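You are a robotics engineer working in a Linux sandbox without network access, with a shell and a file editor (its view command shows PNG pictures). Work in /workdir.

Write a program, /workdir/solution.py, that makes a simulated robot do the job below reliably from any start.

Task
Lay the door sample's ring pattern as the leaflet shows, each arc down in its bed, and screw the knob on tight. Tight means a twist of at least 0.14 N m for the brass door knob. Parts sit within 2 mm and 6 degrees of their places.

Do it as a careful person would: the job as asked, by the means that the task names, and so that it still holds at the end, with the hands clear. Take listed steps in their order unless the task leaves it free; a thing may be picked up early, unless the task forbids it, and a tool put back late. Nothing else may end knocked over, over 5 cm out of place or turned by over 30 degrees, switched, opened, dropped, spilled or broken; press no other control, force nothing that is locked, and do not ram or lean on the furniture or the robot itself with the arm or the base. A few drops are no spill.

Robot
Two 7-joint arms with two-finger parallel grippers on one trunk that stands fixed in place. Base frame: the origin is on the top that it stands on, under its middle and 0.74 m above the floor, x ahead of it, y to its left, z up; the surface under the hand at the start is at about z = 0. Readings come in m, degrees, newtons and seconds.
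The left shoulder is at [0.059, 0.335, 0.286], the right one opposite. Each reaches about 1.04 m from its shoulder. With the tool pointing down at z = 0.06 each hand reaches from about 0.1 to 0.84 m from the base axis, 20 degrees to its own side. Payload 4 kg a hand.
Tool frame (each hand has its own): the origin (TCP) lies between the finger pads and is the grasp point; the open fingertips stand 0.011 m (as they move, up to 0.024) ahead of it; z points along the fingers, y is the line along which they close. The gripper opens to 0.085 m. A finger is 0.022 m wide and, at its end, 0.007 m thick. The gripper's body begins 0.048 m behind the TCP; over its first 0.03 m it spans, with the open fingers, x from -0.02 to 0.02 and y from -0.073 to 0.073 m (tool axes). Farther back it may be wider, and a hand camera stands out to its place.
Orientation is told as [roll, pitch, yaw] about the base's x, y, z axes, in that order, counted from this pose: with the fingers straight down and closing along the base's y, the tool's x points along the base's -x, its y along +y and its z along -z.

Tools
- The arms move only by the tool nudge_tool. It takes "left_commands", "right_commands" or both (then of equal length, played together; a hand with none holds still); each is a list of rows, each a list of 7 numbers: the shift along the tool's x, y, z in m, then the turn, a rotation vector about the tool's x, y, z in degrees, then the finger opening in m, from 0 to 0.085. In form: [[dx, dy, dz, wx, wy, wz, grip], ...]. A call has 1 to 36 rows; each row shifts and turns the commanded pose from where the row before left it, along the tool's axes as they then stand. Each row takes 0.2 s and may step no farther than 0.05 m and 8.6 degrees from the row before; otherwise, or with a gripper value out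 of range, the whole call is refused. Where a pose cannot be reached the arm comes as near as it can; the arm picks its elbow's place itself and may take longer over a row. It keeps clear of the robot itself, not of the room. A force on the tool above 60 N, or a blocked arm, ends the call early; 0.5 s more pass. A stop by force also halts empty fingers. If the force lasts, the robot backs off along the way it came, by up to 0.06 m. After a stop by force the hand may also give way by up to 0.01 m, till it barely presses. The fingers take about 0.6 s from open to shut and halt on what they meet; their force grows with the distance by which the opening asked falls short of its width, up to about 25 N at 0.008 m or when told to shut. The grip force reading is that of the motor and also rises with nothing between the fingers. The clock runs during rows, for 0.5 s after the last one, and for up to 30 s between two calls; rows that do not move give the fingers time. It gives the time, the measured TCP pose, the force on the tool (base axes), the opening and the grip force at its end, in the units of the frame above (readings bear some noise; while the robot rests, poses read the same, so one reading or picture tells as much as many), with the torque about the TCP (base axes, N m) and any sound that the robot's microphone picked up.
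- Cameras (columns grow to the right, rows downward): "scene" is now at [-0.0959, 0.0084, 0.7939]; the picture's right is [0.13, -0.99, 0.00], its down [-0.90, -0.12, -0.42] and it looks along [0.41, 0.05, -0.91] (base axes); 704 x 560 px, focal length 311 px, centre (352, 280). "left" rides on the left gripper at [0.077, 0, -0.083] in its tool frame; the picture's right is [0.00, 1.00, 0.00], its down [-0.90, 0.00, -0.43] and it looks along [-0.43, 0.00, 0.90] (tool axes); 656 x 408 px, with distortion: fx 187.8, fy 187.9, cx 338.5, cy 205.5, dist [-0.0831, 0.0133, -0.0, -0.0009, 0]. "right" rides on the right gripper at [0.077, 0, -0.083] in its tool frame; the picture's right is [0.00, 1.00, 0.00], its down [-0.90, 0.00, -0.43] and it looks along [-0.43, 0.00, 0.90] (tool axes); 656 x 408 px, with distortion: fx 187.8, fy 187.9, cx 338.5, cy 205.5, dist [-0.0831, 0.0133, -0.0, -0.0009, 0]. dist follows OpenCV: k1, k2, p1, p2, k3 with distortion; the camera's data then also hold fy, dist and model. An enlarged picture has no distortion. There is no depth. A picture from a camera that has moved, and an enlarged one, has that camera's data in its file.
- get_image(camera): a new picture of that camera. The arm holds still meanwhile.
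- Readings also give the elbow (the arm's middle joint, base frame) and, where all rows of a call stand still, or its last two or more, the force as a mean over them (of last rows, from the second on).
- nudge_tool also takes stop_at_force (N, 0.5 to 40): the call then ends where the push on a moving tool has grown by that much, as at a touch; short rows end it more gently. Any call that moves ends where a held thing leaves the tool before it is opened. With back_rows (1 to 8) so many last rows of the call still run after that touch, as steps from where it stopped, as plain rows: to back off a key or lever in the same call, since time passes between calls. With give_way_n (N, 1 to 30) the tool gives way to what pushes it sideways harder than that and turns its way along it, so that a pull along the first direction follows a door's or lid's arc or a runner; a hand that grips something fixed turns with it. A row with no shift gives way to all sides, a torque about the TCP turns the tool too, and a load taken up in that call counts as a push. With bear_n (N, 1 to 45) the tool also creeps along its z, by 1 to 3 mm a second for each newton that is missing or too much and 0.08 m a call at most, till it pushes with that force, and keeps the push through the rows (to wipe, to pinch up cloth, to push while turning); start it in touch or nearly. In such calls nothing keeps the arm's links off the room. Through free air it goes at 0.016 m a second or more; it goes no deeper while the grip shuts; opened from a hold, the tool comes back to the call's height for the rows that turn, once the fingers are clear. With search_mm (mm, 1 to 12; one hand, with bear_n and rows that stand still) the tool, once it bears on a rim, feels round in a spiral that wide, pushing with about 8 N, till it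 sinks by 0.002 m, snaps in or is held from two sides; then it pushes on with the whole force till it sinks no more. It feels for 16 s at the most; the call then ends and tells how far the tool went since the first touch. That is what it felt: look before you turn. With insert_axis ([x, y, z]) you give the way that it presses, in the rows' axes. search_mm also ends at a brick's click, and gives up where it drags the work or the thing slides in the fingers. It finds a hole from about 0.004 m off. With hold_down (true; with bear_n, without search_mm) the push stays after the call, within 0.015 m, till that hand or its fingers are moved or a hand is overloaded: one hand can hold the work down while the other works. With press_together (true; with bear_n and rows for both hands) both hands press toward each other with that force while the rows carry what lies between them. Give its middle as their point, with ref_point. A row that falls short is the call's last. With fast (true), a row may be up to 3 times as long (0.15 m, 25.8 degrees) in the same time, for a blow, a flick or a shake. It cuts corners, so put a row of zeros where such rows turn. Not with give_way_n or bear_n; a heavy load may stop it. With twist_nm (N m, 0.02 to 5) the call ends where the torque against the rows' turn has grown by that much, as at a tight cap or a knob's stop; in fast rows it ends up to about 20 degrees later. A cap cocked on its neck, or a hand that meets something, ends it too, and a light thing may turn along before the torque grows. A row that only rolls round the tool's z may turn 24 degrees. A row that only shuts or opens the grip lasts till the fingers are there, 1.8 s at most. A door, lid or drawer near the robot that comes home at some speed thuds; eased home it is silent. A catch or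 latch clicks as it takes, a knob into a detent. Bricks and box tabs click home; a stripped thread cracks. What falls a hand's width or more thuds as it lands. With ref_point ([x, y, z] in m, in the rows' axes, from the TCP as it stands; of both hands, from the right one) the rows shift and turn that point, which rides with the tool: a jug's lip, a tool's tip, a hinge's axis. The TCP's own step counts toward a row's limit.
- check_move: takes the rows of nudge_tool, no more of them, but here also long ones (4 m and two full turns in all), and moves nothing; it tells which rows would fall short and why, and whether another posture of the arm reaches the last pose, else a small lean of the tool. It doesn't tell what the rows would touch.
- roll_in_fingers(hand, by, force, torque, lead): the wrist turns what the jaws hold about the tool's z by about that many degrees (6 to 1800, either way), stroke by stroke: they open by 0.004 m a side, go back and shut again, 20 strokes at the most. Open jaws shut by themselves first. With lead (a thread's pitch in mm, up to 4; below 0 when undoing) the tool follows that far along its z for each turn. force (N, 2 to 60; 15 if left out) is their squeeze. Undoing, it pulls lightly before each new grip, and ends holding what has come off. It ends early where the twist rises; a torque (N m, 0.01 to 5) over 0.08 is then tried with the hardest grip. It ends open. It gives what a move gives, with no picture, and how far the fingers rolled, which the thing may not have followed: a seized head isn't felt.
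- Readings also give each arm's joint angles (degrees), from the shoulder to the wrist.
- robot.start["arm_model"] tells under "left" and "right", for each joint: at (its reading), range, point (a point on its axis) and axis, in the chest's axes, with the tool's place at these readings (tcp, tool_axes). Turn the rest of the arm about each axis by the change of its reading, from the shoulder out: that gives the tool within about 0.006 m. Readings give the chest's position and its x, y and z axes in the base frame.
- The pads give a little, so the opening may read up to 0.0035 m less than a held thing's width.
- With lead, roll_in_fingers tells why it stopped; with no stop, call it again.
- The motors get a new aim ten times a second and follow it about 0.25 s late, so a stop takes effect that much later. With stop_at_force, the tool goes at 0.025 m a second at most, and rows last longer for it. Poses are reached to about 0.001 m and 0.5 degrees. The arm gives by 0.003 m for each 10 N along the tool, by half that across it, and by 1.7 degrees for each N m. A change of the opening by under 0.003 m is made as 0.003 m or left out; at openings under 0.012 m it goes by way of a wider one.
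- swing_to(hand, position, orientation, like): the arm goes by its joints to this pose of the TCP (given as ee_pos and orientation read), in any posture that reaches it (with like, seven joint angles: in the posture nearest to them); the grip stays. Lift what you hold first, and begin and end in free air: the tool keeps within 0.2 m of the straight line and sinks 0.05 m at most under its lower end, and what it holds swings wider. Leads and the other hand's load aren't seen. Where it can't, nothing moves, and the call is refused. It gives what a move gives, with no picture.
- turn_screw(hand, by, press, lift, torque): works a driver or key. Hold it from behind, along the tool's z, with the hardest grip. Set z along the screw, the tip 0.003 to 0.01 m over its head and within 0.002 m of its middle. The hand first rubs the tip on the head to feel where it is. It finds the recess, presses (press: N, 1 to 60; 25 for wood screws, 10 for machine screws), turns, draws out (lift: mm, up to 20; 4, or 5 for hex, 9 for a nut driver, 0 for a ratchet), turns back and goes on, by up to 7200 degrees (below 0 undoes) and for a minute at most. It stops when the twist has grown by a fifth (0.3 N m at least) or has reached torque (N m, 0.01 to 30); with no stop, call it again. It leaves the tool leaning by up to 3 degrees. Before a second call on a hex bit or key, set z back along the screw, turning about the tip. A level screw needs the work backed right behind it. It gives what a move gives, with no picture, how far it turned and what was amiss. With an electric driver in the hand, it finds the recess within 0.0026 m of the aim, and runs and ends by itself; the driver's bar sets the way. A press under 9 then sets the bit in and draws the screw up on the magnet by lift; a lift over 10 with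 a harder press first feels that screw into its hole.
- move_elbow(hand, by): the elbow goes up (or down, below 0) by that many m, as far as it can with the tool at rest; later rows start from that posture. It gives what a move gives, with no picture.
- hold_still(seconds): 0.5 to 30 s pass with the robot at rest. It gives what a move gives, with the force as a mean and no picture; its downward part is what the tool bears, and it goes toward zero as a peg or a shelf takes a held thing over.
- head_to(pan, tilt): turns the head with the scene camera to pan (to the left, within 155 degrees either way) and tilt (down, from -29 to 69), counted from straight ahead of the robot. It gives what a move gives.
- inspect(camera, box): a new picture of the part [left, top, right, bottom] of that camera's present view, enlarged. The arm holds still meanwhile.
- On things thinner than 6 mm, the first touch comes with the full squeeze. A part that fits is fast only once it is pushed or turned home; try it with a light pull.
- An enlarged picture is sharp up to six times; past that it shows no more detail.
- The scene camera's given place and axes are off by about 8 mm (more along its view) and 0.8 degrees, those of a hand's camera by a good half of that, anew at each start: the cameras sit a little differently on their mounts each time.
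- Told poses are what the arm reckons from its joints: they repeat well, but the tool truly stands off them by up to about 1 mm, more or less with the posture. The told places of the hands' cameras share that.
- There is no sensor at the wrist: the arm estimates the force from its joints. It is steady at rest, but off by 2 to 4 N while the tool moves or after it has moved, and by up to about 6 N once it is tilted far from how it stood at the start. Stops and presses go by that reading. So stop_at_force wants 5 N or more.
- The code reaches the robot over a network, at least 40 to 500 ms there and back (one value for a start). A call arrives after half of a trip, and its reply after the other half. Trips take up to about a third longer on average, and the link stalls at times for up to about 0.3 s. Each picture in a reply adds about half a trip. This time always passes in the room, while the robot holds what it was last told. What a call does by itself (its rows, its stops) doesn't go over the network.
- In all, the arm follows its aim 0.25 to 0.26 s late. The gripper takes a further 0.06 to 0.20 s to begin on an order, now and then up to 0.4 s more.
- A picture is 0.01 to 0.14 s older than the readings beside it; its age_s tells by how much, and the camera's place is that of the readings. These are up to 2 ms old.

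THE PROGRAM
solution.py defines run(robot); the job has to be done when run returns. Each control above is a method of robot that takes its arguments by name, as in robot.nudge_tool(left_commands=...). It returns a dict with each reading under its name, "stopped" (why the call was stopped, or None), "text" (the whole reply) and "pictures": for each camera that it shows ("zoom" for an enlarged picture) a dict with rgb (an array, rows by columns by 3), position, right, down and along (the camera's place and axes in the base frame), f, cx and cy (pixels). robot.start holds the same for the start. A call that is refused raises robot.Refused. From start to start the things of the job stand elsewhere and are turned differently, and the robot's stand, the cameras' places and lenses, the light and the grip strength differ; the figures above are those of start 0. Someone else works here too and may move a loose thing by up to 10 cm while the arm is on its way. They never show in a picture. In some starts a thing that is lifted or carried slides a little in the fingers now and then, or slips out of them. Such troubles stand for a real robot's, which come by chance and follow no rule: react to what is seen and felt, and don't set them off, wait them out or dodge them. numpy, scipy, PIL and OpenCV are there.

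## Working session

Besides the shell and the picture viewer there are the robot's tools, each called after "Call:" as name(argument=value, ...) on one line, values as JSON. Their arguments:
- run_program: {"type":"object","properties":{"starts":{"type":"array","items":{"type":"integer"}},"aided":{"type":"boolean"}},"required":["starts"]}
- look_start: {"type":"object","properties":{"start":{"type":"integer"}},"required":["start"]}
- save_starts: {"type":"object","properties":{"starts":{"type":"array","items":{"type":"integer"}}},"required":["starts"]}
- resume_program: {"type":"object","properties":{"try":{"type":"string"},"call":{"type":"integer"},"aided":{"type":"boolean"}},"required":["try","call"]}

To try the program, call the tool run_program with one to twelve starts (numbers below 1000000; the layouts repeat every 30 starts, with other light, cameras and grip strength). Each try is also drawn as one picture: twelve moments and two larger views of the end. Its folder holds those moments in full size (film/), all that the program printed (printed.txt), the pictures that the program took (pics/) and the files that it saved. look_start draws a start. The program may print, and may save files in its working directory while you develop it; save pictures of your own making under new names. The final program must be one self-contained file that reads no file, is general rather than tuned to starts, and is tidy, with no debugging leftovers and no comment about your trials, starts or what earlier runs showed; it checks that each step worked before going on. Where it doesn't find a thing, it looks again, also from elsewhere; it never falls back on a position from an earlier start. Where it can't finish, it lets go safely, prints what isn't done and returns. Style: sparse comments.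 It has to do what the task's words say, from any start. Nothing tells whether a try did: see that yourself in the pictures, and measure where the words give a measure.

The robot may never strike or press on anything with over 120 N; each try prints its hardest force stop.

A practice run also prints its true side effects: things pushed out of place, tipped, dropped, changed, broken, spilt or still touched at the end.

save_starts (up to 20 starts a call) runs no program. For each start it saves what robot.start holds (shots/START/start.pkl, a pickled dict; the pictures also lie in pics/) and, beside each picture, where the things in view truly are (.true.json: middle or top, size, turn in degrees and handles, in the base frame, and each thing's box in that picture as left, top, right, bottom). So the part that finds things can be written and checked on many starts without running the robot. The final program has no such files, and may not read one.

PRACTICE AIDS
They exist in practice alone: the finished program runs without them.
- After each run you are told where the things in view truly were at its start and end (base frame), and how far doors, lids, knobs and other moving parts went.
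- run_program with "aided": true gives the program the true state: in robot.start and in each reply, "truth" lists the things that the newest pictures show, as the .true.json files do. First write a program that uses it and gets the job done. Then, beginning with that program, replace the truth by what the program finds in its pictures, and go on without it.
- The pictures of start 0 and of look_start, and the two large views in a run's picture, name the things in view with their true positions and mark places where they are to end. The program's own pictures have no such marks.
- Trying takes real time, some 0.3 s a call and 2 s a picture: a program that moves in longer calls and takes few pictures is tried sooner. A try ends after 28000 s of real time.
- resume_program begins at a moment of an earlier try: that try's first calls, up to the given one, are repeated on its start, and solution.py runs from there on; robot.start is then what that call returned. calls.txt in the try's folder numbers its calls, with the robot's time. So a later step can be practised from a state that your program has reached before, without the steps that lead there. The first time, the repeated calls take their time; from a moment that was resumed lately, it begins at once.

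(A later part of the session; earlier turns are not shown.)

```bash
cd /workdir; cat src/c_fixtures.py src/d_motion.py src/e_rig.py
```

```text
def best_match(view, image, template, bases, reach, cell=0.0025):
    """Slide a template over the picture in the plane of each base frame; gives the best frame and its score."""
    margin = int(reach / cell)
    size = np.array(template.shape) + 2 * margin
    corners = np.array([(0, 0), (size[0] - 1, 0), (0, size[1] - 1), size - 1])
    best = (None, -1.0)
    for base in bases:
        pixels = view.project(apply(base, np.c_[(corners - (size - 1) / 2) * cell, np.zeros(4)]))
        warp = cv2.getPerspectiveTransform(np.float32(corners[:, ::-1]), np.float32(pixels))
        above = cv2.warpPerspective(image, warp, tuple(size[::-1]), flags=cv2.INTER_LINEAR | cv2.WARP_INVERSE_MAP,
                                    borderValue=float(np.median(image)))
        _, score, _, where = cv2.minMaxLoc(cv2.matchTemplate(above, template, cv2.TM_CCOEFF_NORMED))
        if score > best[1]:
            best = (base @ flat(*(np.array(where[::-1]) - margin) * cell), score)
    return best


def cells(half_x, half_y, cell=0.0025):
    return np.meshgrid(*(np.arange(-round(half / cell), round(half / cell) + 1) * cell for half in (half_x, half_y)), indexing="ij")


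def find_door(view, bases, reach):
    """The door's frame as this picture tells it, or None."""
    x, y = cells(DOOR_HALF - 0.005, DOOR_HALF - 0.005)
    radii = {kind: np.hypot(x, y) for kind in ARCS} | {"corner": np.hypot(abs(x) - CORNER_CENTRE, abs(y) - CORNER_CENTRE)}
    template = sum(abs(radii[kind] - ARCS[kind][0]) < WALL_OFFSET + 0.001 for kind in ARCS).astype(np.float32)
    rise = flat(z=(DOOR_TOP + WALL_TOP) / 2)
    guess, score = best_match(view, view.warm, template, [base @ rise for base in bases], reach)
    if score < 0.4:
        return None
    door, fits, seen = fit([view], guess @ np.linalg.inv(rise), [[WALLS]], (0.02, 0.02, 0.01, 0.02, 0.02, 0.1), (0.005, 0.003, 0.002))
    return door if share(fits, seen) > 0.6 and fits.sum() > 200 else None


def face_name_plate(view, door):
    """Turn the door's frame by quarters until the brass plate lies on its -x side."""
    x, y = cells(0.005, 0.03)
    strip = np.c_[x.ravel() - DOOR_HALF - 0.012, y.ravel(), np.full(x.size, 0.008)]
    turns = [door @ flat(yaw=quarter * np.pi / 2) for quarter in range(4)]
    return max(turns, key=lambda turn: np.nan_to_num(view.sample(view.green + view.light, apply(turn, strip))).mean())


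def find_leaflet(view, around):
    """The leaflet's frame, from the step between the table and its white foot, or None."""
    x, y = cells(0.0125, LEAFLET_HALF + 0.015)
    template = ((x > 0) & (abs(y) < LEAFLET_HALF)).astype(np.float32)
    guess, score = best_match(view, view.light - view.warm, template, [around @ flat(yaw=yaw * DEG) for yaw in range(-30, 31, 2)], 0.15)
    if score < 0.6:
        return None
    leaflet, fits, seen = fit([view], guess, [[(*leaflet_edges(), "strongest")]], ON_TABLE, (0.006, 0.003))
    return leaflet if share(fits, seen) > 0.5 and fits.sum() > 40 else None


def calibrate(sightings, door):
    """The door's frame and each camera's mount from pairs of a view and the door in its camera's frame."""
    cameras = sorted({view.camera for view, _ in sightings})

    def unpack(values):
        mounts = {camera: frame(row[:3], row[3:]) for camera, row in zip(cameras, values[3:].reshape(-1, 6))}
        return flat(values[0], values[1], 0, values[2]), mounts

    def misses(values):
        place, mounts = unpack(values)
        out = [values[3:] / np.tile([0.005, 0.005, 0.012] + [0.6 * DEG] * 3, len(cameras))]
        for view, seen in sightings:
            noise = 0.0005 + seen[2, 3] / view.focal
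            out.append(between(place, view.told @ mounts[view.camera] @ seen) / (noise * np.array([1, 1, 2, 10, 10, 5])))
        return np.concatenate(out)

    start = np.r_[door[:2, 3], yaw_of(door), np.zeros(6 * len(cameras))]
    return unpack(least_squares(misses, start, loss="soft_l1", f_scale=2.0, x_scale=0.01).x)


WRIST, UPPER_ARM, FOREARM = 0.3095, 0.4208, 0.3143
JOINT_MARGIN = np.array([5, 5, 5, 8, 5, 4, 10]) * DEG
# Spheres round the gripper's body, camera and wrist in the tool's frame: x, y, z, radius.
HAND_BODY = np.array([(0, 0, -z, 0.042) for z in (0.09, 0.115, 0.14, 0.17)] + [(0, 0, -z, 0.05) for z in (0.2, 0.235, 0.27, 0.31)]
                     + [(0.08, 0, -0.102, 0.026), (0.055, 0.025, -0.155, 0.034), (0.055, -0.025, -0.155, 0.034), (-0.03, 0, -0.15, 0.035)])
MAST_BOXES = (((-0.048, -0.048, 0), (0.048, 0.048, 0.042)), ((-0.09, -0.027, 0), (0.069, 0.027, 0.101)))
MAST_ROD = (np.array([0, 0, 0.1]), np.array([-0.1, 0, 0.7]), 0.025)
DOOR_BOXES = (((-DOOR_HALF, -DOOR_HALF, 0), (DOOR_HALF, DOOR_HALF, DOOR_TOP)), ((-0.122, -0.122, 0), (0.122, 0.122, WALL_TOP)),
              ((-0.156, -0.046, 0), (0, 0.046, 0.012)), ((-0.012, -0.154, 0), (0.012, 0.154, 0.008)), ((-0.003, -0.003, 0), (0.003, 0.003, 0.031)))


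class Arm:
    """Kinematics of one arm, for many postures at once."""

    def __init__(self, start, hand):
        model = start["arm_model"][hand]
        chest = np.eye(4)
        chest[:3] = np.c_[np.transpose(start["chest axes"]), start["chest position"]]
        self.zero, self.limits = np.radians(model["at"]), np.radians(model["range"])
        self.points, axes = apply(chest, model["point"]), np.array(model["axis"]) @ chest[:3, :3].T
        self.axes = axes / np.linalg.norm(axes, axis=1, keepdims=True)
        self.tool = chest @ frame(model["tcp"], Rotation.from_matrix(np.transpose(model["tool_axes"])).as_rotvec())
        self.shoulder = np.r_[self.points[0, :2], self.points[1, 2]]

    def forward(self, postures):
        """Tool frames, and the places and axes of the joints."""
        postures = np.atleast_2d(postures)
        chain, points, axes = np.tile(np.eye(4), (len(postures), 1, 1)), [], []
        for point, axis, angles in zip(self.points, self.axes, (postures - self.zero).T):
            points.append(chain[:, :3, :3] @ point + chain[:, :3, 3])
            axes.append(chain[:, :3, :3] @ axis)
            link = np.tile(np.eye(4), (len(postures), 1, 1))
            link[:, :3, :3] = Rotation.from_rotvec(angles[:, None] * axis).as_matrix()
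            link[:, :3, 3] = point - link[:, :3, :3] @ point
            chain = chain @ link
        return chain @ self.tool, np.stack(points, 1), np.stack(axes, 1)

    def solve(self, poses, near=None):
        """Elbow-up postures for tool frames; rows of nan where there is none."""
        poses = np.reshape(poses, (-1, 4, 4))
        reach = poses[:, :3, 3] - WRIST * poses[:, :3, 2] - self.shoulder
        span = np.clip(np.linalg.norm(reach, axis=1), 0.2, 0.73)
        postures = np.zeros((len(poses), 7))
        postures[:, 0] = np.arctan2(reach[:, 1], reach[:, 0])
        postures[:, 1] = np.arctan2(np.hypot(*reach.T[:2]), reach[:, 2]) - np.arccos((UPPER_ARM ** 2 + span ** 2 - FOREARM ** 2) / (2 * UPPER_ARM * span))
        postures[:, 3] = np.arccos((span ** 2 - UPPER_ARM ** 2 - FOREARM ** 2) / (2 * UPPER_ARM * FOREARM))
        postures[:, 5] = 45 * DEG
        if near is not None:
            postures[:] = near
        free = [0, 1, 3, 4, 5, 6]
        for _ in range(30):
            tools, points, axes = self.forward(postures)
            turn = Rotation.from_matrix(poses[:, :3, :3] @ tools[:, :3, :3].transpose(0, 2, 1)).as_rotvec()
            miss = np.c_[poses[:, :3, 3] - tools[:, :3, 3], 0.3 * turn]
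            slopes = np.concatenate([np.cross(axes, tools[:, None, :3, 3] - points), 0.3 * axes], 2)[:, free]
            step = np.linalg.solve(slopes @ slopes.transpose(0, 2, 1) + 1e-4 * np.eye(6), slopes @ miss[..., None])[..., 0]
            postures[:, free] += step / np.maximum(1, abs(step).max(1, keepdims=True) / 0.5)
        postures = (postures + np.pi) % (2 * np.pi) - np.pi
        postures[(np.linalg.norm(miss, axis=1) > 0.001) | ~self.allows(postures)] = np.nan
        return postures

    def allows(self, postures):
        margins = np.c_[JOINT_MARGIN, JOINT_MARGIN]
        margins[3] = (18 * DEG, 1.5 * DEG)
        return ((postures > self.limits[:, 0] + margins[:, 0]) & (postures < self.limits[:, 1] - margins[:, 1])).all(-1)

    def rods(self, posture):
        """The arm as rods (start, end, radius): column, upper arm, forearm and hand."""
        tools, points, _ = self.forward(posture)
        return [(self.shoulder * (1, 1, 0), self.shoulder, 0.05), (self.shoulder, points[0, 3], 0.06),
                (points[0, 3], points[0, 5], 0.055), (points[0, 5], apply(tools[0], (0, 0, -0.07)), 0.1)]


def hand_spheres(opening, held=None):
    """Centres and radii that outline the hand and what it holds, in the tool's frame."""
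    ribs = finger_ribs(opening)
    ribs = np.concatenate([ribs[:, :-1] * (1 - share) + ribs[:, 1:] * share for share in (0, 1 / 3, 2 / 3)] + [ribs[:, -1:]], 1)
    skin = np.vstack([(ribs[:, :, :2] * (1 - share) + ribs[:, :, 2:] * share).reshape(-1, 3) for share in np.linspace(0, 1, 5)])
    skin = skin if held is None else np.vstack([skin, np.unique(held.points(), axis=0)])
    return np.vstack([skin, HAND_BODY[:, :3]]), np.r_[np.zeros(len(skin)), HAND_BODY[:, 3]]


class Room:
    """What is known of the table: the door, the leaflet, the loose parts and the parts laid so far."""

    def __init__(self):
        self.door = self.leaflet = None
        self.loose, self.laid = [], []

    def over_table(self, point):
        x, y, _ = local(self.door, point)
        return abs(x) < TABLE_BACK - 0.025 and abs(y) < TABLE_HALF

    def on_door(self, points):
        return abs(local(self.door, points)[..., :2]).max(-1) < DOOR_HALF

    def missing(self):
        return INVENTORY - Counter(part.name for part in self.loose + self.laid)

    def absent(self):
        """One part of each name that is missing."""
        return list({part.name: part for part in PARTS if part.name in self.missing()}.values())

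    def register(self, found):
        """Take in fresh sightings; one part too many means that the nearest of its kind has been moved."""
        self.loose = [part for part in self.loose if not overlap(part, found)]
        for new in found:
            twins = [part for part in self.loose if part.name == new.name and part not in found]
            if twins and new.name not in self.missing():
                self.loose.remove(min(twins, key=lambda part: np.linalg.norm(part.place - new.place)))
            self.loose.append(new)

    def fixture_distance(self, points):
        """Distance from all that a hand has to keep well clear of."""
        gaps = [box_distance(points, *box) - 0.006 for box in MAST_BOXES] + [rod_distance(points, *MAST_ROD) - 0.015]
        if self.door is not None:
            x, y, _ = local(self.door, points).T
            gaps += [TABLE_HALF + 0.1 - abs(y), TABLE_BACK - x]
        if self.leaflet is not None:
            x, y, z = local(self.leaflet, points).T
            front = (LEAFLET_LEAN * z - x) / np.hypot(1, LEAFLET_LEAN)
            gaps.append(outside(np.c_[np.maximum(front, x - LEAFLET_DEPTH), abs(y) - LEAFLET_HALF - 0.005, z - LEAFLET_TOP]) - 0.005)
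        return np.min(gaps, axis=0)

    def low_distance(self, points, ignore=()):
        """Distance from the door and the parts."""
        gaps = [part.distance(points) for part in self.loose + self.laid if part not in ignore]
        if self.door is not None:
            gaps += [box_distance(local(self.door, points), *box) for box in DOOR_BOXES]
        return np.min(gaps + [np.ones(len(points))], axis=0)

    def clearance(self, arm, postures, opening, rods, held=None, ignore=()):
        """The least free distance of the arm and its load in each posture; rods are those of the other arm."""
        tools, joints, _ = arm.forward(postures)
        centres, radii = hand_spheres(opening, held)
        hand = centres @ tools[:, :3, :3].transpose(0, 2, 1) + tools[:, None, :3, 3]
        shares = np.linspace(0.2, 1, 5)[:, None]
        links = np.concatenate([joints[:, None, a] * (1 - shares) + joints[:, None, b] * shares for a, b in ((1, 3), (3, 5))], 1)
        points, radii = np.concatenate([hand, links], 1), np.r_[radii, np.full(10, 0.055)]
        gaps = self.fixture_distance(points.reshape(-1, 3)).reshape(points.shape[:2])
        gaps = np.min([gaps, points[..., 2]] + [rod_distance(points, *rod) - 0.02 for rod in rods], axis=0)
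        gaps[:, :-10] = np.minimum(gaps[:, :-10], rod_distance(hand, arm.shoulder * (1, 1, 0), arm.shoulder, 0.058))
        low = points[..., 2] - radii < 0.08
        gaps[low] = np.minimum(gaps[low], self.low_distance(points[low], ignore))
        return (gaps - radii).min(1)


def sweep(postures, step=2.5 * DEG):
    """Postures at small steps along straight joint moves through the given ones."""
    legs = [np.linspace(a, b, 2 + int((abs(b - a) * (2, 2, 1, 2, 1, 1, 0.4)).max() / step)) for a, b in zip(postures[:-1], postures[1:])]
    return np.vstack(legs)


def find_route(arm, start, goal, clearance):
    """Postures that lead from start to goal by straight joint moves in free air, or None."""
    needed = min(0.01, clearance(np.array([start, goal])).min() - 0.001)
    random = np.random.default_rng(0)
    routes = []
    for trial in range(400):
        count = 0 if trial == 0 else 1 + trial % 2
        spread = min(1.0, 0.15 + trial / 150)
        vias = start + np.sort(random.random((count, 1)), axis=0) * (goal - start)
        detour = random.normal(size=(count, 7)) * spread * np.array([20, 20, 0, 25, 0, 0, 50]) * DEG
        detour[:, 5] = -detour[:, 1] - detour[:, 3]
        if not arm.allows(vias + detour).all():
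            continue
        route = [start, *(vias + detour), goal]
        postures = sweep(route)
        if clearance(postures[::4]).min() >= needed and clearance(postures).min() >= needed:
            routes.append((len(postures) + 300 * arm.forward(postures)[0][:, 2, 3].max(), route[1:]))
            if trial == 0 or len(routes) == 6:
                break
    return min(routes, key=lambda entry: entry[0])[1] if routes else None


class Trouble(Exception):
    """A step didn't work; it may be tried another way."""


class Refusal(Trouble):
    pass


class Bump(Trouble):
    pass


class Slip(Trouble):
    def __init__(self, part):
        super().__init__(f"the {part.name} slipped out")
        self.part = part


REST = np.array([0, -15, 0, 70, 0, 60, 0]) * DEG
OVERLOOK = np.array([0, -10, 0, 80, 0, 110, 0]) * DEG
BALL = np.array([v for v in itertools.product((-1, 0, 1), repeat=3) if any(v)])
BALL = 1.08 * BALL / np.linalg.norm(BALL, axis=1, keepdims=True)


def other(hand):
    return HANDS[1 - HANDS.index(hand)]


class Rig:
    """The robot's moves and pictures, in terms of frames."""

    def __init__(self, robot, room):
        self.robot, self.room, self.reading = robot, room, robot.start
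        self.arms = {hand: Arm(robot.start, hand) for hand in HANDS}
        self.aim = {hand: self.tool(hand) for hand in HANDS}
        self.opening = dict.fromkeys(HANDS, 0.085)
        self.held = dict.fromkeys(HANDS)
        self.lenses = robot.start["pictures"]
        self.mounts = {camera: np.eye(4) for camera in ("scene", *HANDS)}
        self.eyes = {hand: np.linalg.inv(self.tool(hand)) @ camera_frame(self.lenses[hand]) for hand in HANDS}

    def tool(self, hand):
        turn = Rotation.from_euler("xyz", self.reading[f"{hand}_orientation"], degrees=True)
        return frame(self.reading[f"{hand}_ee_pos"], turn.as_rotvec()) @ DOWN

    def posture(self, hand):
        return np.radians(self.reading[f"{hand}_joint angles"])

    def width(self, hand):
        return self.reading[f"{hand}_gripper_width"]

    def carried(self, hand):
        return self.held[hand].at(self.tool(hand) @ self.held[hand].pose)

    def call(self, control, **arguments):
        try:
            self.reading = getattr(self.robot, control)(**arguments)
        except self.robot.Refused as refusal:
            raise Refusal(f"{control} was refused: {refusal}") from None
        for hand, part in self.held.items():
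            if part and (self.width(hand) < 0.008 or "left the tool" in (self.reading["stopped"] or "")):
                self.held[hand], self.aim[hand] = None, self.tool(hand)
                raise Slip(part.at(self.tool(hand) @ part.pose))
        return self.reading["stopped"]

    def rows(self, hand, start, goal, step=0.02):
        """Rows that lead the tool along a straight line."""
        way = between(start, goal)
        count = int(min(36, max(np.linalg.norm(way[:3]) / step, np.linalg.norm(way[3:]) / (6 * DEG)) + 1))
        shifts = Rotation.from_rotvec(-np.arange(count)[:, None] * way[3:] / count).apply(way[:3] / count)
        return [[*shift.tolist(), *(way[3:] / count / DEG).tolist(), float(self.opening[hand])] for shift in shifts]

    def move(self, hand, goal, step=0.02, **options):
        """Go straight to a frame; gives the reason if the move was stopped."""
        stopped = self.call("nudge_tool", **{f"{hand}_commands": self.rows(hand, self.aim[hand], goal, step)}, **options)
        arrived = not stopped and np.linalg.norm(between(goal, self.tool(hand))[:3]) < 0.003
        self.aim[hand] = goal if arrived else self.tool(hand)
        return stopped

    def follow(self, hand, poses, **options):
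        """Go through frames that lie close together, a row for each."""
        rows = [row for a, b in zip([self.aim[hand], *poses], poses) for row in self.rows(hand, a, b)]
        stopped = self.call("nudge_tool", **{f"{hand}_commands": rows}, **options)
        self.aim[hand] = self.tool(hand)
        return stopped

    def grip(self, hand, opening):
        self.opening[hand] = opening
        self.call("nudge_tool", **{f"{hand}_commands": [[0.0] * 6 + [float(opening)]]})

    def clearance(self, hand, postures, opening=None, held=None, ignore=(), other_posture=None):
        rods = self.arms[other(hand)].rods(self.posture(other(hand)) if other_posture is None else other_posture)
        return self.room.clearance(self.arms[hand], postures, self.opening[hand] if opening is None else opening, rods, held, ignore)

    def swing(self, hand, posture, pose=None, halvings=2):
        pose = self.arms[hand].forward(posture)[0][0] if pose is None else pose
        orientation = Rotation.from_matrix((pose @ DOWN)[:3, :3]).as_euler("xyz", degrees=True)
        try:
            stopped = self.call("swing_to", hand=hand, position=pose[:3, 3].tolist(), orientation=orientation.tolist(), like=(posture / DEG).tolist())
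        except Refusal:
            if not halvings:
                raise
            self.swing(hand, (self.posture(hand) + posture) / 2, None, halvings - 1)
            return self.swing(hand, posture, pose, halvings - 1)
        self.aim[hand] = self.tool(hand) if stopped else pose
        if stopped:
            raise Bump(f"the {hand} arm was stopped: {stopped}")

    def travel(self, hand, posture, pose=None):
        """Take the arm through free air to a posture, whose exact tool frame may be given."""
        start, held = self.posture(hand), self.held[hand]
        if pose is None and abs(posture - start).max() < 4 * DEG:
            return
        opening = self.width(hand) if held else None
        route = find_route(self.arms[hand], start, posture, lambda postures: self.clearance(hand, postures, opening, held))
        if route is None:
            raise Trouble(f"no free way for the {hand} arm")
        stops = []
        for a, b in zip([start] + route, route):
            stops += list(np.linspace(a, b, 2 + int(abs(b - a)[:6].max() / (50 * DEG)))[1:])
        for stop in stops[:-1]:
            self.swing(hand, stop)
        self.swing(hand, posture, pose)

    def picture(self, camera, box, distance=1.0):
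        """An enlarged view, with the robot and the leaflet marked as hidden."""
        zoom = self.robot.inspect(camera=camera, box=[float(edge) for edge in box])["pictures"]["zoom"]
        view = View(camera, zoom, self.mounts[camera], distance)
        for hand in HANDS:
            tool, ribs = self.tool(hand), finger_ribs(self.width(hand))
            view.blockers += [apply(tool, np.vstack(pair)) for finger in ribs for pair in zip(finger[:-1], finger[1:])]
            view.blockers += [apply(tool, sphere[:3]) + BALL * sphere[3] for sphere in HAND_BODY if hand != camera]
        rods = [rod for hand in HANDS for rod in self.arms[hand].rods(self.posture(hand))[:3]] + [MAST_ROD]
        view.blockers += [np.vstack([start + BALL * radius, end + BALL * radius]) for start, end, radius in rods]
        view.blockers += [box_corners(*box) for box in MAST_BOXES]
        view.hide()
        return view

    def look(self, hand, points):
        """A view from a hand's camera, enlarged to show these points."""
        lens = self.lenses[hand]
        rays = local(self.tool(hand) @ self.eyes[hand] @ self.mounts[hand], points)
        distance = max(0.05, rays[:, 2].mean())
        rays = np.clip(rays[:, :2] / np.maximum(rays[:, 2:], 1e-3), (-1.3, -1.1), (1.3, 1.1))
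        square = (rays ** 2).sum(1, keepdims=True)
        pixels = rays * (1 + lens["dist"][0] * square + lens["dist"][1] * square ** 2) * lens["f"] + (lens["cx"], lens["cy"])
        size = np.array(lens["rgb"].shape[1::-1])
        half = np.maximum(np.ptp(pixels, axis=0) / 2, size / 12)
        middle = np.clip((pixels.min(0) + pixels.max(0)) / 2, half, size - half)
        return self.picture(hand, np.r_[np.maximum(middle - half, 0), np.minimum(middle + half, size)], distance)
```

```bash
cd /workdir; cat src/f_plan.py src/g_look.py
```

```text
PAD_HALF, BED_GRIP, TABLE_GRIP = 0.011, 0.0085, 0.0105
CARRY, LOOK_BACK, NEAR_BACK = 0.05, 0.10, 0.035


@dataclass(eq=False)
class Way:
    """How to take a part; hold is the tool's frame in the part's.

    With rest, the part is laid there instead of its place; lean is the step from there to where it is let go.
    """
    hand: str
    hold: np.ndarray
    width: float
    opening: float
    cost: float
    rest: np.ndarray = None
    lean: np.ndarray = None


def raised(pose, height):
    return flat(z=height) @ pose


def backed(pose, distance):
    return pose @ flat(z=-distance)


def grip_width(kind):
    """The opening at which flat pads hold the part."""
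    if kind == "knob":
        return KNOB_WIDTH
    inner = ARCS[kind][0] - ARC_WIDTH / 2
    return ARC_WIDTH + inner - np.sqrt(inner ** 2 - PAD_HALF ** 2)


def pinch(spot, width, depth, pitch):
    """The tool's frame for pads that reach so deep under a spot, leaning by pitch about their closing line."""
    anchor = -PAD_HALF * np.clip(pitch / (45 * DEG), -1, 1)
    sunk = (PAD_HALF - abs(anchor)) * abs(np.sin(pitch)) - depth
    return spot @ flat(z=sunk) @ DOWN @ frame(turn=(0, pitch, 0)) @ frame((-anchor, 0, -fingertip(width)))


def holds(kind, seating):
    """Ways to hold a part as (tool's frame in the part's, width, cost); with seating, only those fit to seat it."""
    width = grip_width(kind)
    for pitch in np.radians([0] if seating else [0, 15, -15, 25, -25, 35, -35, 45, -45, 55, -55]):
        cost = abs(pitch) / (15 * DEG)
        if kind == "knob":
            for yaw in range(0, 360, 15):
                yield flat(z=-0.008, yaw=yaw * DEG) @ DOWN @ frame(turn=(0, pitch, 0)) @ flat(z=0.008 - fingertip(width)), width, cost
                if not seating:
                    yield pinch(flat(z=-0.013, yaw=yaw * DEG) @ DOWN, width, 0.0095, pitch), width, cost + 3
            continue
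        radius, half = ARCS[kind]
        depths = [(BED_GRIP, 0)] if seating else [(TABLE_GRIP, 0)] if pitch else [(TABLE_GRIP, 0), (0.0055, 1.5)]
        for along, flip, (depth, extra) in itertools.product(np.linspace(-1, 1, 7) * (half * DEG * radius - 0.014), (90, -90), depths):
            spot = flat(-radius, yaw=along / radius) @ flat(radius - (width - ARC_WIDTH) / 2, yaw=flip * DEG)
            yield pinch(spot, width, depth, pitch), width, cost + extra + abs(along) / 0.02
        if kind == "corner" and not seating:
            x, y, _ = arc_line(kind, ARC_WIDTH / 2, 2)[0][1]
            for shift, flip in itertools.product((0, 0.005, -0.005) if cost < 2 else (0,), (0, np.pi)):
                yield pinch(flat(x + shift, yaw=flip), 2 * y, TABLE_GRIP, pitch), 2 * y, cost + 3 + 100 * abs(shift)
        if not seating and not pitch:
            for (point, side), flip in itertools.product(zip(arc_line(kind, 0, 3, 0.005)[0], (-90, 90, -90)), (90, -90)):
                spot = frame(point - (0, 0, ARC_HEIGHT / 2), (0, side * DEG, 0)) @ flat(yaw=flip * DEG)
                yield pinch(spot, ARC_HEIGHT, 0.002, 0), ARC_HEIGHT, 8


def leans(part, hold):
    """Steps from a part's frame, as it should rest, to those at which this hold may let it go, each with its cost.

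    From a lean, a toppled arc falls flat and an upturned knob falls on its side.
    """
    if part.kind == "knob":
        angles, axis = (105, -105) if part.pose[2, 2] < -0.5 else (0,), hold[:3, 1]
    else:
        angles, axis = (0, 45, -45) if part.toppled else (0,), (0, 1, 0)
    steps = [(np.linalg.inv(part.tipped(0).pose) @ part.tipped(angle, axis).pose, 3.0 * bool(angle)) for angle in angles]
    return [(step, cost) for step, cost in steps if (step @ hold)[2, 2] < -0.55]


class Planner:
    def __init__(self, rig):
        self.rig, self.room, self.failed = rig, rig.room, []

    def effort(self, hand, tools, opening, ignore, seat=False):
        """What it costs to work with the tool at these frames (inf if it can't), and the postures."""
        arm, tools = self.rig.arms[hand], np.reshape(tools, (-1, 4, 4))
        stages = np.stack([tools, raised(tools, CARRY), backed(tools, NEAR_BACK), backed(tools, 0.07 if seat else LOOK_BACK)], 1)
        postures = arm.solve(stages).reshape(-1, 4, 7)
        costs = np.full(len(tools), np.inf)
        valid = np.nan_to_num(np.ptp(postures, axis=1), nan=np.inf).max(1) < 40 * DEG
        if not valid.any():
            return costs, postures[:, 0]
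        gaps = self.rig.clearance(hand, postures[valid].reshape(-1, 7), opening, ignore=ignore, other_posture=REST).reshape(-1, 4)
        elbow, wrist = postures[valid, 0, 3] / DEG, abs(postures[valid, 0, 5]) / DEG
        costs[valid] = (np.maximum(0, 0.006 - gaps[:, 0]) * (0 if seat else 500) + np.maximum(0, 0.015 - gaps[:, 1:].min(1)) * 100
                        + np.maximum(0, 40 - elbow) / 20 + np.maximum(0, 20 - wrist) / 10
                        + np.where((gaps[:, 0] > 0.0005) & (gaps[:, 1:].min(1) > 0.003), 0, np.inf))
        for failed_hand, failed, penalty in self.failed:
            costs[(failed_hand == hand) & (abs(tools - failed).max((1, 2)) < 0.05)] += penalty
        return costs, postures[:, 0]

    def takes(self, hand, part, seating):
        """The ways in which a hand can take the part, each with its posture."""
        frames, widths, costs = map(np.array, zip(*holds(part.kind, seating)))
        level = abs((part.pose @ frames)[:, 2, 1]) < 0.6
        ways = []
        for width, (play, extra) in itertools.product(np.unique(widths[level]), ((0.012, 0.0), (0.005, 1.0))):
            some = level & (widths == width)
            efforts, postures = self.effort(hand, part.pose @ frames[some], width + play, [part])
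            ways += [(Way(hand, hold, width, width + play, cost + extra), posture)
                     for hold, cost, posture in zip(frames[some], costs[some] + efforts, postures) if np.isfinite(cost)]
        return ways

    def seats(self, hand, part, goal, frames):
        """What it costs to bring a part to its place with each hold, and the postures there."""
        return self.effort(hand, goal.pose @ np.array(frames), grip_width(goal.kind) + 0.005, [part], seat=True)

    def direct(self, part, goal):
        """The best way to take the part straight to its place, or None."""
        ways = []
        for hand in HANDS:
            options = self.takes(hand, part, True)
            if not options:
                continue
            for (way, start), cost, end in zip(options, *self.seats(hand, part, goal, [way.hold for way, _ in options])):
                way.cost += cost + 0.3 * abs(end[6] - start[6]) / np.pi + 0.5 * (abs(self.rig.posture(hand) - REST).max() < 0.1)
                ways += [way] if np.isfinite(way.cost) else []
        return min(ways, key=lambda way: way.cost, default=None)

    def free_poses(self, part):
        """Frames at which the part could lie on the table, clear of everything."""
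        poses = np.array([flat(x, y + self.room.door[1, 3], part.height, yaw * DEG) for x in np.arange(0.13, 0.62, 0.035)
                          for y in np.arange(-0.525, 0.53, 0.035) for yaw in range(0, 360, 45)])
        points = (local(part.pose, part.core())[::2] @ poses[:, :3, :3].transpose(0, 2, 1) + poses[:, None, :3, 3]).reshape(-1, 3)
        gaps = np.minimum(self.room.low_distance(points, [part]), self.room.fixture_distance(points) - 0.03).reshape(len(poses), -1).min(1)
        return poses[gaps > 0.032], gaps[gaps > 0.032]

    def parking(self, hand):
        """The nearest free spot on which the hand can lay what it holds, or None."""
        part = self.rig.carried(hand)
        poses, gaps = self.free_poses(part)
        costs = 3 * np.linalg.norm(poses[:, :3, 3] - part.place, axis=1) + 50 * np.maximum(0, 0.055 - gaps)
        for batch in np.array_split(np.argsort(costs), 1 + len(costs) // 150):
            tools = poses[batch] @ np.linalg.inv(self.rig.held[hand].pose)
            total = costs[batch] + self.effort(hand, tools, self.rig.width(hand) + 0.008, [])[0]
            if np.isfinite(total).any():
                return poses[batch[total.argmin()]]
        return None

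    def relay(self, part, goal):
        """A way to lay the part on a free spot from which a hand can take it to its place, or None."""
        plain = [hold for hold, _, cost in holds(part.kind, True) if cost < 0.01]
        plain = plain[::max(1, len(plain) // 2)]
        poses, gaps = self.free_poses(part)
        costs = np.full(len(poses), np.inf)
        for hand in HANDS:
            reach = np.linalg.norm(poses[:, :2, 3] - self.rig.arms[hand].shoulder[:2], axis=1)
            costs = np.minimum(costs, np.where(abs(reach - 0.47) < 0.18, self.seats(hand, part, goal, plain)[0].min() + 5 * abs(reach - 0.47), np.inf))
        costs += 3 * np.linalg.norm(poses[:, :3, 3] - part.place, axis=1) + 50 * np.maximum(0, 0.055 - gaps)
        order = np.argsort(costs)[:np.isfinite(costs).sum()]
        options = [replace(way, lean=lean, cost=way.cost + extra) for hand in HANDS for way, _ in self.takes(hand, part, False)
                   for lean, extra in leans(part, way.hold)]
        for way in sorted(options, key=lambda way: way.cost)[:24 if part.toppled else 12]:
            for batch in np.array_split(order, 1 + len(order) // 150):
                total = costs[batch] + self.effort(way.hand, poses[batch] @ way.lean @ way.hold, way.opening, [part])[0]
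                for index in batch[np.argsort(total)[:min(3, np.isfinite(total).sum())]]:
                    if self.direct(part.at(poses[index]), goal):
                        return replace(way, rest=poses[index])
        return None


def surroundings(part, margin):
    return (part.core()[:, None] + BALL * (margin, margin, 0.01) + (0, 0, 0.005)).reshape(-1, 3)


class Lookout:
    """Keeps the room up to date from the cameras."""

    def __init__(self, rig):
        self.rig, self.room, self.rejected = rig, rig.room, Counter()

    def scene(self, pan, tilt):
        self.rig.call("head_to", pan=pan, tilt=tilt)
        lens = self.rig.lenses["scene"]
        middle = np.array([lens["cx"], lens["cy"]])
        return self.rig.picture("scene", np.r_[middle * (1 - lens["f"] / 640), middle * (1 + lens["f"] / 640)])

    def find_fixtures(self):
        """Find the door and the leaflet; gives the view and the door as seen in it."""
        for hand in HANDS:
            self.rig.travel(hand, OVERLOOK)
        bases = [flat(0.35, 0, z, yaw * DEG) for yaw in range(-45, 45, 5) for z in (-0.02, 0, 0.02)]
        for pan, tilt in ((0, 58), (20, 54), (-20, 54), (0, 48), (0, 66)):
            view = self.scene(pan, tilt)
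            door = find_door(view, bases, 0.33)
            leaflet = None if door is None else find_leaflet(view, flat(door[0, 3] + 0.2, door[1, 3]))
            if leaflet is not None:
                door = face_name_plate(view, door)
                self.room.door, self.room.leaflet = flat(*door[:2, 3], 0, yaw_of(door)), leaflet
                return view, np.linalg.inv(view.pose) @ door
        raise Trouble("the door and its leaflet weren't found")

    def sight_door(self, hand):
        """Look at the door from three sides; gives each view with the door as seen in it."""
        rig, door, sightings = self.rig, self.room.door, []
        rig.travel(other(hand), REST)
        poses = [door @ flat(z=0.13, yaw=yaw * DEG) @ DOWN @ flat(-0.03) for yaw in range(0, 360, 45)]
        spots = [(posture, pose) for posture, pose in zip(rig.arms[hand].solve(poses), poses)
                 if np.isfinite(posture).all() and rig.clearance(hand, posture)[0] > 0.02]
        for twist in np.radians([-90, 0, 90, 135, 45, -45]):
            if len(sightings) == 3 or not spots:
                break
            rig.travel(hand, *spots.pop(np.argmin([abs(posture[6] - twist) for posture, _ in spots])))
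            view = rig.look(hand, apply(door, spokes(np.arange(8) * np.pi / 4) * 0.135 + (0, 0, DOOR_TOP)))
            seen = find_door(view, [raised(door, z) for z in np.linspace(-0.03, 0.03, 16)], 0.05)
            if seen is not None:
                sightings.append((view, np.linalg.inv(view.pose) @ seen))
        if len(sightings) < 2:
            raise Trouble(f"the {hand} camera didn't make out the door")
        return sightings

    def get_bearings(self):
        """Find everything, and calibrate the cameras on the door."""
        sightings = [self.find_fixtures()]
        views = [sightings[0][0]] + self.overlook(0)
        for hand in HANDS:
            sightings += self.sight_door(hand)
        self.room.door, self.rig.mounts = calibrate(sightings, self.room.door)
        for view in views:
            view.mount = self.rig.mounts[view.camera]
            view.hide()
        self.find_leaflet_again(views[0])
        self.room.register(distinct([part for view in views for part in self.find_parts(view)]))
        for number in range(1, 4):
            if self.room.missing():
                note('search first', dict(self.room.missing()))
                self.survey(number)

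    def find_leaflet_again(self, view):
        leaflet = find_leaflet(view, self.room.leaflet)
        if leaflet is not None:
            self.room.leaflet = leaflet

    def overlook(self, number):
        """Views of the whole table; each number stands for other viewpoints."""
        swivel, lean = ((0, 0), (30, 15), (-15, 30), (55, 5))[number % 4]
        views = []
        for hand, side in zip(HANDS, (1, -1)):
            try:
                self.rig.travel(hand, OVERLOOK + np.radians([side * swivel, lean, 0, -lean, 0, 0, 0]))
            except Trouble:
                continue
        for hand, side in zip(HANDS, (1, -1)):
            for xs in ((0.0, 0.34), (0.26, 0.62 + lean / 200)):
                views.append(self.rig.look(hand, [(x, self.room.door[1, 3] + side * y, 0) for x in xs for y in (0.02, TABLE_HALF)]))
        return views + [self.scene(pan, 54) for pan in (30, -30)]

    def survey(self, number):
        views = self.overlook(number) + [self.scene(0, 58)]
        self.find_leaflet_again(views[-1])
        self.room.register(distinct([part for view in views for part in self.find_parts(view)]))
        visited = []
        for place in self.clues(views):
            if self.room.missing() and len(visited) < 3 and all(np.linalg.norm(place - spot) > 0.08 for spot in visited):
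                note('clue', place.round(3))
                visited.append(place)
                self.gather(self.views_round(place))

    def hide_leaflet(self, view, pieces=()):
        view.hide([apply(self.room.leaflet @ flat(0.004), leaflet_corners()), *pieces])

    def hide_known(self, view):
        room = self.room
        self.hide_leaflet(view, [apply(room.door, box_corners(*box)) for box in DOOR_BOXES]
                          + [piece for part in room.loose + room.laid for piece in part.slices()])

    def clues(self, views):
        """Places where a missing part's colour shows and nothing known lies; those that most views agree on come first."""
        places = []
        for view in views:
            self.hide_known(view)
            places += [place for part in self.room.absent() for _, place in blobs(view, part.colour, self.room.over_table)]
        return sorted(places, key=lambda place: -(np.linalg.norm(places - place, axis=1) < 0.02).sum())

    def find_parts(self, view):
        """The parts that lie on the table in a view."""
        strays = [part for part in self.room.loose if not part.on_table]

        def wanted(point):
            return (self.room.over_table(point) and not self.room.on_door(point)
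                    and all(np.hypot(*(part.core() - point).T[:2]).min() > 0.025 for part in strays))

        self.hide_leaflet(view)
        return find_arcs(view, wanted) + find_knobs(view, wanted)

    def notice(self, view):
        """Bring the loose parts up to date with a close view."""
        found = self.find_parts(view)
        for part in list(self.room.loose):
            if overlap(part, found) or fit_part([view], part, ON_TABLE, (0.002,))[2].mean() < 0.4:
                continue
            self.room.loose.remove(part)
            if part.toppled:
                fitted = fit_outline([view], part, ON_TABLE, (0.004, 0.002, 0.0015))
            else:
                fitted = fit_along(lambda guess: fit_part([view], guess, ON_TABLE, (0.004, 0.002, 0.0015))[0], part)
            found += [fitted] if fitted.score > 0.55 else []
        self.room.register(found)

    def look_at(self, hand, part, margin):
        """Look at a loose part again; gives it as it now lies, or None if it isn't where it was."""
        self.notice(self.rig.look(hand, surroundings(part, margin)))
        for seen in self.room.loose:
            if seen.name == part.name and departure(part, seen) < 0.012:
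                if part.kind == "knob" and part.on_table:
                    seen.pose = flat(*seen.place, yaw_of(part.pose))
                return seen
        return None

    def viewpoints(self, hand, centre):
        """For each of four sides, the postures and tool frames from which this hand's camera sees a point."""
        rig, sides = self.rig, []
        for bearing in np.radians([45, 135, 225, 315]):
            for height, yaws in ((0.19, (90, -90, 120, -120)), (0.24, (90, -90, 135, -135, 180))):
                eye = centre + 0.09 * spokes(bearing) + (0, 0, height)
                poses = [flat(*eye, bearing + yaw * DEG) @ DOWN @ frame(-rig.eyes[hand][:3, 3]) for yaw in yaws]
                spots = [(posture, pose) for posture, pose in zip(rig.arms[hand].solve(poses), poses)
                         if np.isfinite(posture).all() and rig.clearance(hand, posture, other_posture=REST)[0] > 0.02]
                if spots:
                    sides.append(spots)
                    break
        return sides

    def views_round(self, centre, count=4):
        """Views of the patch round a point, from so many sides as far as a hand can reach them."""
        rig, views = self.rig, []
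        sides = {hand: self.viewpoints(hand, centre) for hand in HANDS}
        hand = max(HANDS, key=lambda hand: len(sides[hand]) - rig.tool(hand)[2, 3])
        rig.travel(other(hand), REST)
        for spots in sides[hand][:count]:
            rig.travel(hand, *min(spots, key=lambda spot: abs(spot[0] - rig.posture(hand)).sum()))
            views.append(rig.look(hand, centre + spokes(np.arange(8) * np.pi / 4) * 0.16))
        return views

    def locate_door(self, view, covers):
        """The door's frame as this view tells it, from the walls and arcs that these parts don't cover."""
        door, groups = self.room.door, []
        covered = view.silhouette([piece for part in covers + self.room.laid for piece in part.slices()])
        for points, normals, style in (WALLS, RIM):
            band = apply(door, points[:, None] + normals[:, None] * np.array([-0.0012, 0, 0.0012])[:, None])
            bare = np.nan_to_num(view.sample(covered, band), nan=1).max(1) == 0
            groups += [(points[bare], normals[bare], style)] if bare.sum() > 8 else []
        for part in self.room.laid:
            place, (points, normals) = np.linalg.inv(door) @ part.pose, part.edges()
            groups.append((apply(place, points[::2]), normals[::2] @ place[:3, :3].T, "strongest"))
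        view.hide([piece for part in covers for piece in part.slices()])
        door, fits, seen = fit([view], door, [groups], (0.001, 0.001, 0.0005, 0.002, 0.002, 0.003), (0.003, 0.002, 0.0015))
        note('  door', fits.sum(), seen.sum(), mm(self.room.door, door))
        view.hide()
        if share(fits, seen) < 0.5 or fits.sum() < 40:
            raise Trouble("the door's beds weren't made out")
        return door

    def door_views(self, centre=None, count=4):
        """Views of the door, each with its camera set right by what it shows."""
        views = self.views_round(apply(self.room.door, (0, 0, DOOR_TOP)) if centre is None else centre, count)
        if len(views) < 2:
            raise Trouble("the door can't be seen from two sides")
        for view in views:
            view.told = self.room.door @ np.linalg.inv(self.locate_door(view, [])) @ view.told
            view.hide()
        return views

    def check_beds(self):
        """Count as loose again each laid arc that stands proud of its bed, or has left it."""
        views = self.door_views()
        for bed in [part for part in self.room.laid if part.kind != "knob"]:
            if len(witnesses(views, bed)) < 2:
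                views += self.door_views(0.7 * bed.place + 0.3 * self.room.door[:3, 3], 3)
            part = fit_along(lambda guess: fit_part(views, guess, ANYHOW, (0.002, 0.0015, 0.0015))[0], bed.at(raised(bed.pose, 0.001)))
            shift = part.core() - bed.core()
            rise = max(shift[[0, -1], 2].max(), shift[:, 2].max() - 0.0006)
            note('  check', bed.name, round(part.score, 2), (shift[[0, 7, 14], 2] * 1e3).round(1), round(np.hypot(*shift.T[:2]).max() * 1e3, 1))
            limit = min(0.0018, 0.0008 + 0.0003 * self.rejected[bed])
            if part.score < 0.55 or rise > limit or np.hypot(*shift.T[:2]).max() > limit + 0.0012:
                self.rejected[bed] += 1
                note('UNSEATED', bed.name)
                self.room.laid.remove(bed)
                self.room.loose += [part] if part.score >= 0.55 else []
        self.gather(views)

    def gather(self, views):
        """Add the missing parts that these views of one patch show, however they lie."""
        missing = self.room.missing()

        def wanted(part):
            return (any(name.endswith(part.name if part.colour else f"{part.kind} arc") for name in missing)
                    and self.room.over_table(part.place) and self.room.low_distance(part.core()).min() > 0.001)

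        for view in views:
            self.hide_leaflet(view)
        found = find_strays(views, wanted) if missing and len(views) > 1 else []
        found = [part for part in found if min(self.room.low_distance(part.points()).min(), part.points()[:, 2].min()) < 0.004]
        for part in found:
            note('stray', part.name, round(part.score, 2), part.place.round(4), round(tilt_of(part.pose) / DEG))
            if part.core()[:, 2].max() < ARC_HEIGHT / 2 + 0.0035:
                part.pose = flat(*part.place[:2], ARC_HEIGHT, yaw_of(part.pose))
        self.room.register(found)
        for view in views if self.room.missing() else ():
            self.notice(view)
        for view in views:
            self.hide_known(view)
        for part in self.room.absent():
            found = find_toppled(views, part, self.room.over_table)[:1]
            note('toppled', [(p.name, round(p.score, 2), p.points().mean(0).round(4), p.pose[2, :3].round(2)) for p in found])
            self.room.register(found)

    def search(self, name, near=None):
        """Look for a missing part: round a point, on the door, then over the whole table from several sides."""
        looks = [] if near is None else [lambda: self.gather(self.views_round(near * (1, 1, 0)))]
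        surveys = [lambda number=number: self.survey(number) for number in range(4)]
        for look in looks + surveys[:1] + [lambda: self.gather(self.door_views())] + surveys[1:]:
            if name in self.room.missing():
                note('search', name)
                look()
        if name in self.room.missing():
            raise Trouble(f"the {name} wasn't found")
```

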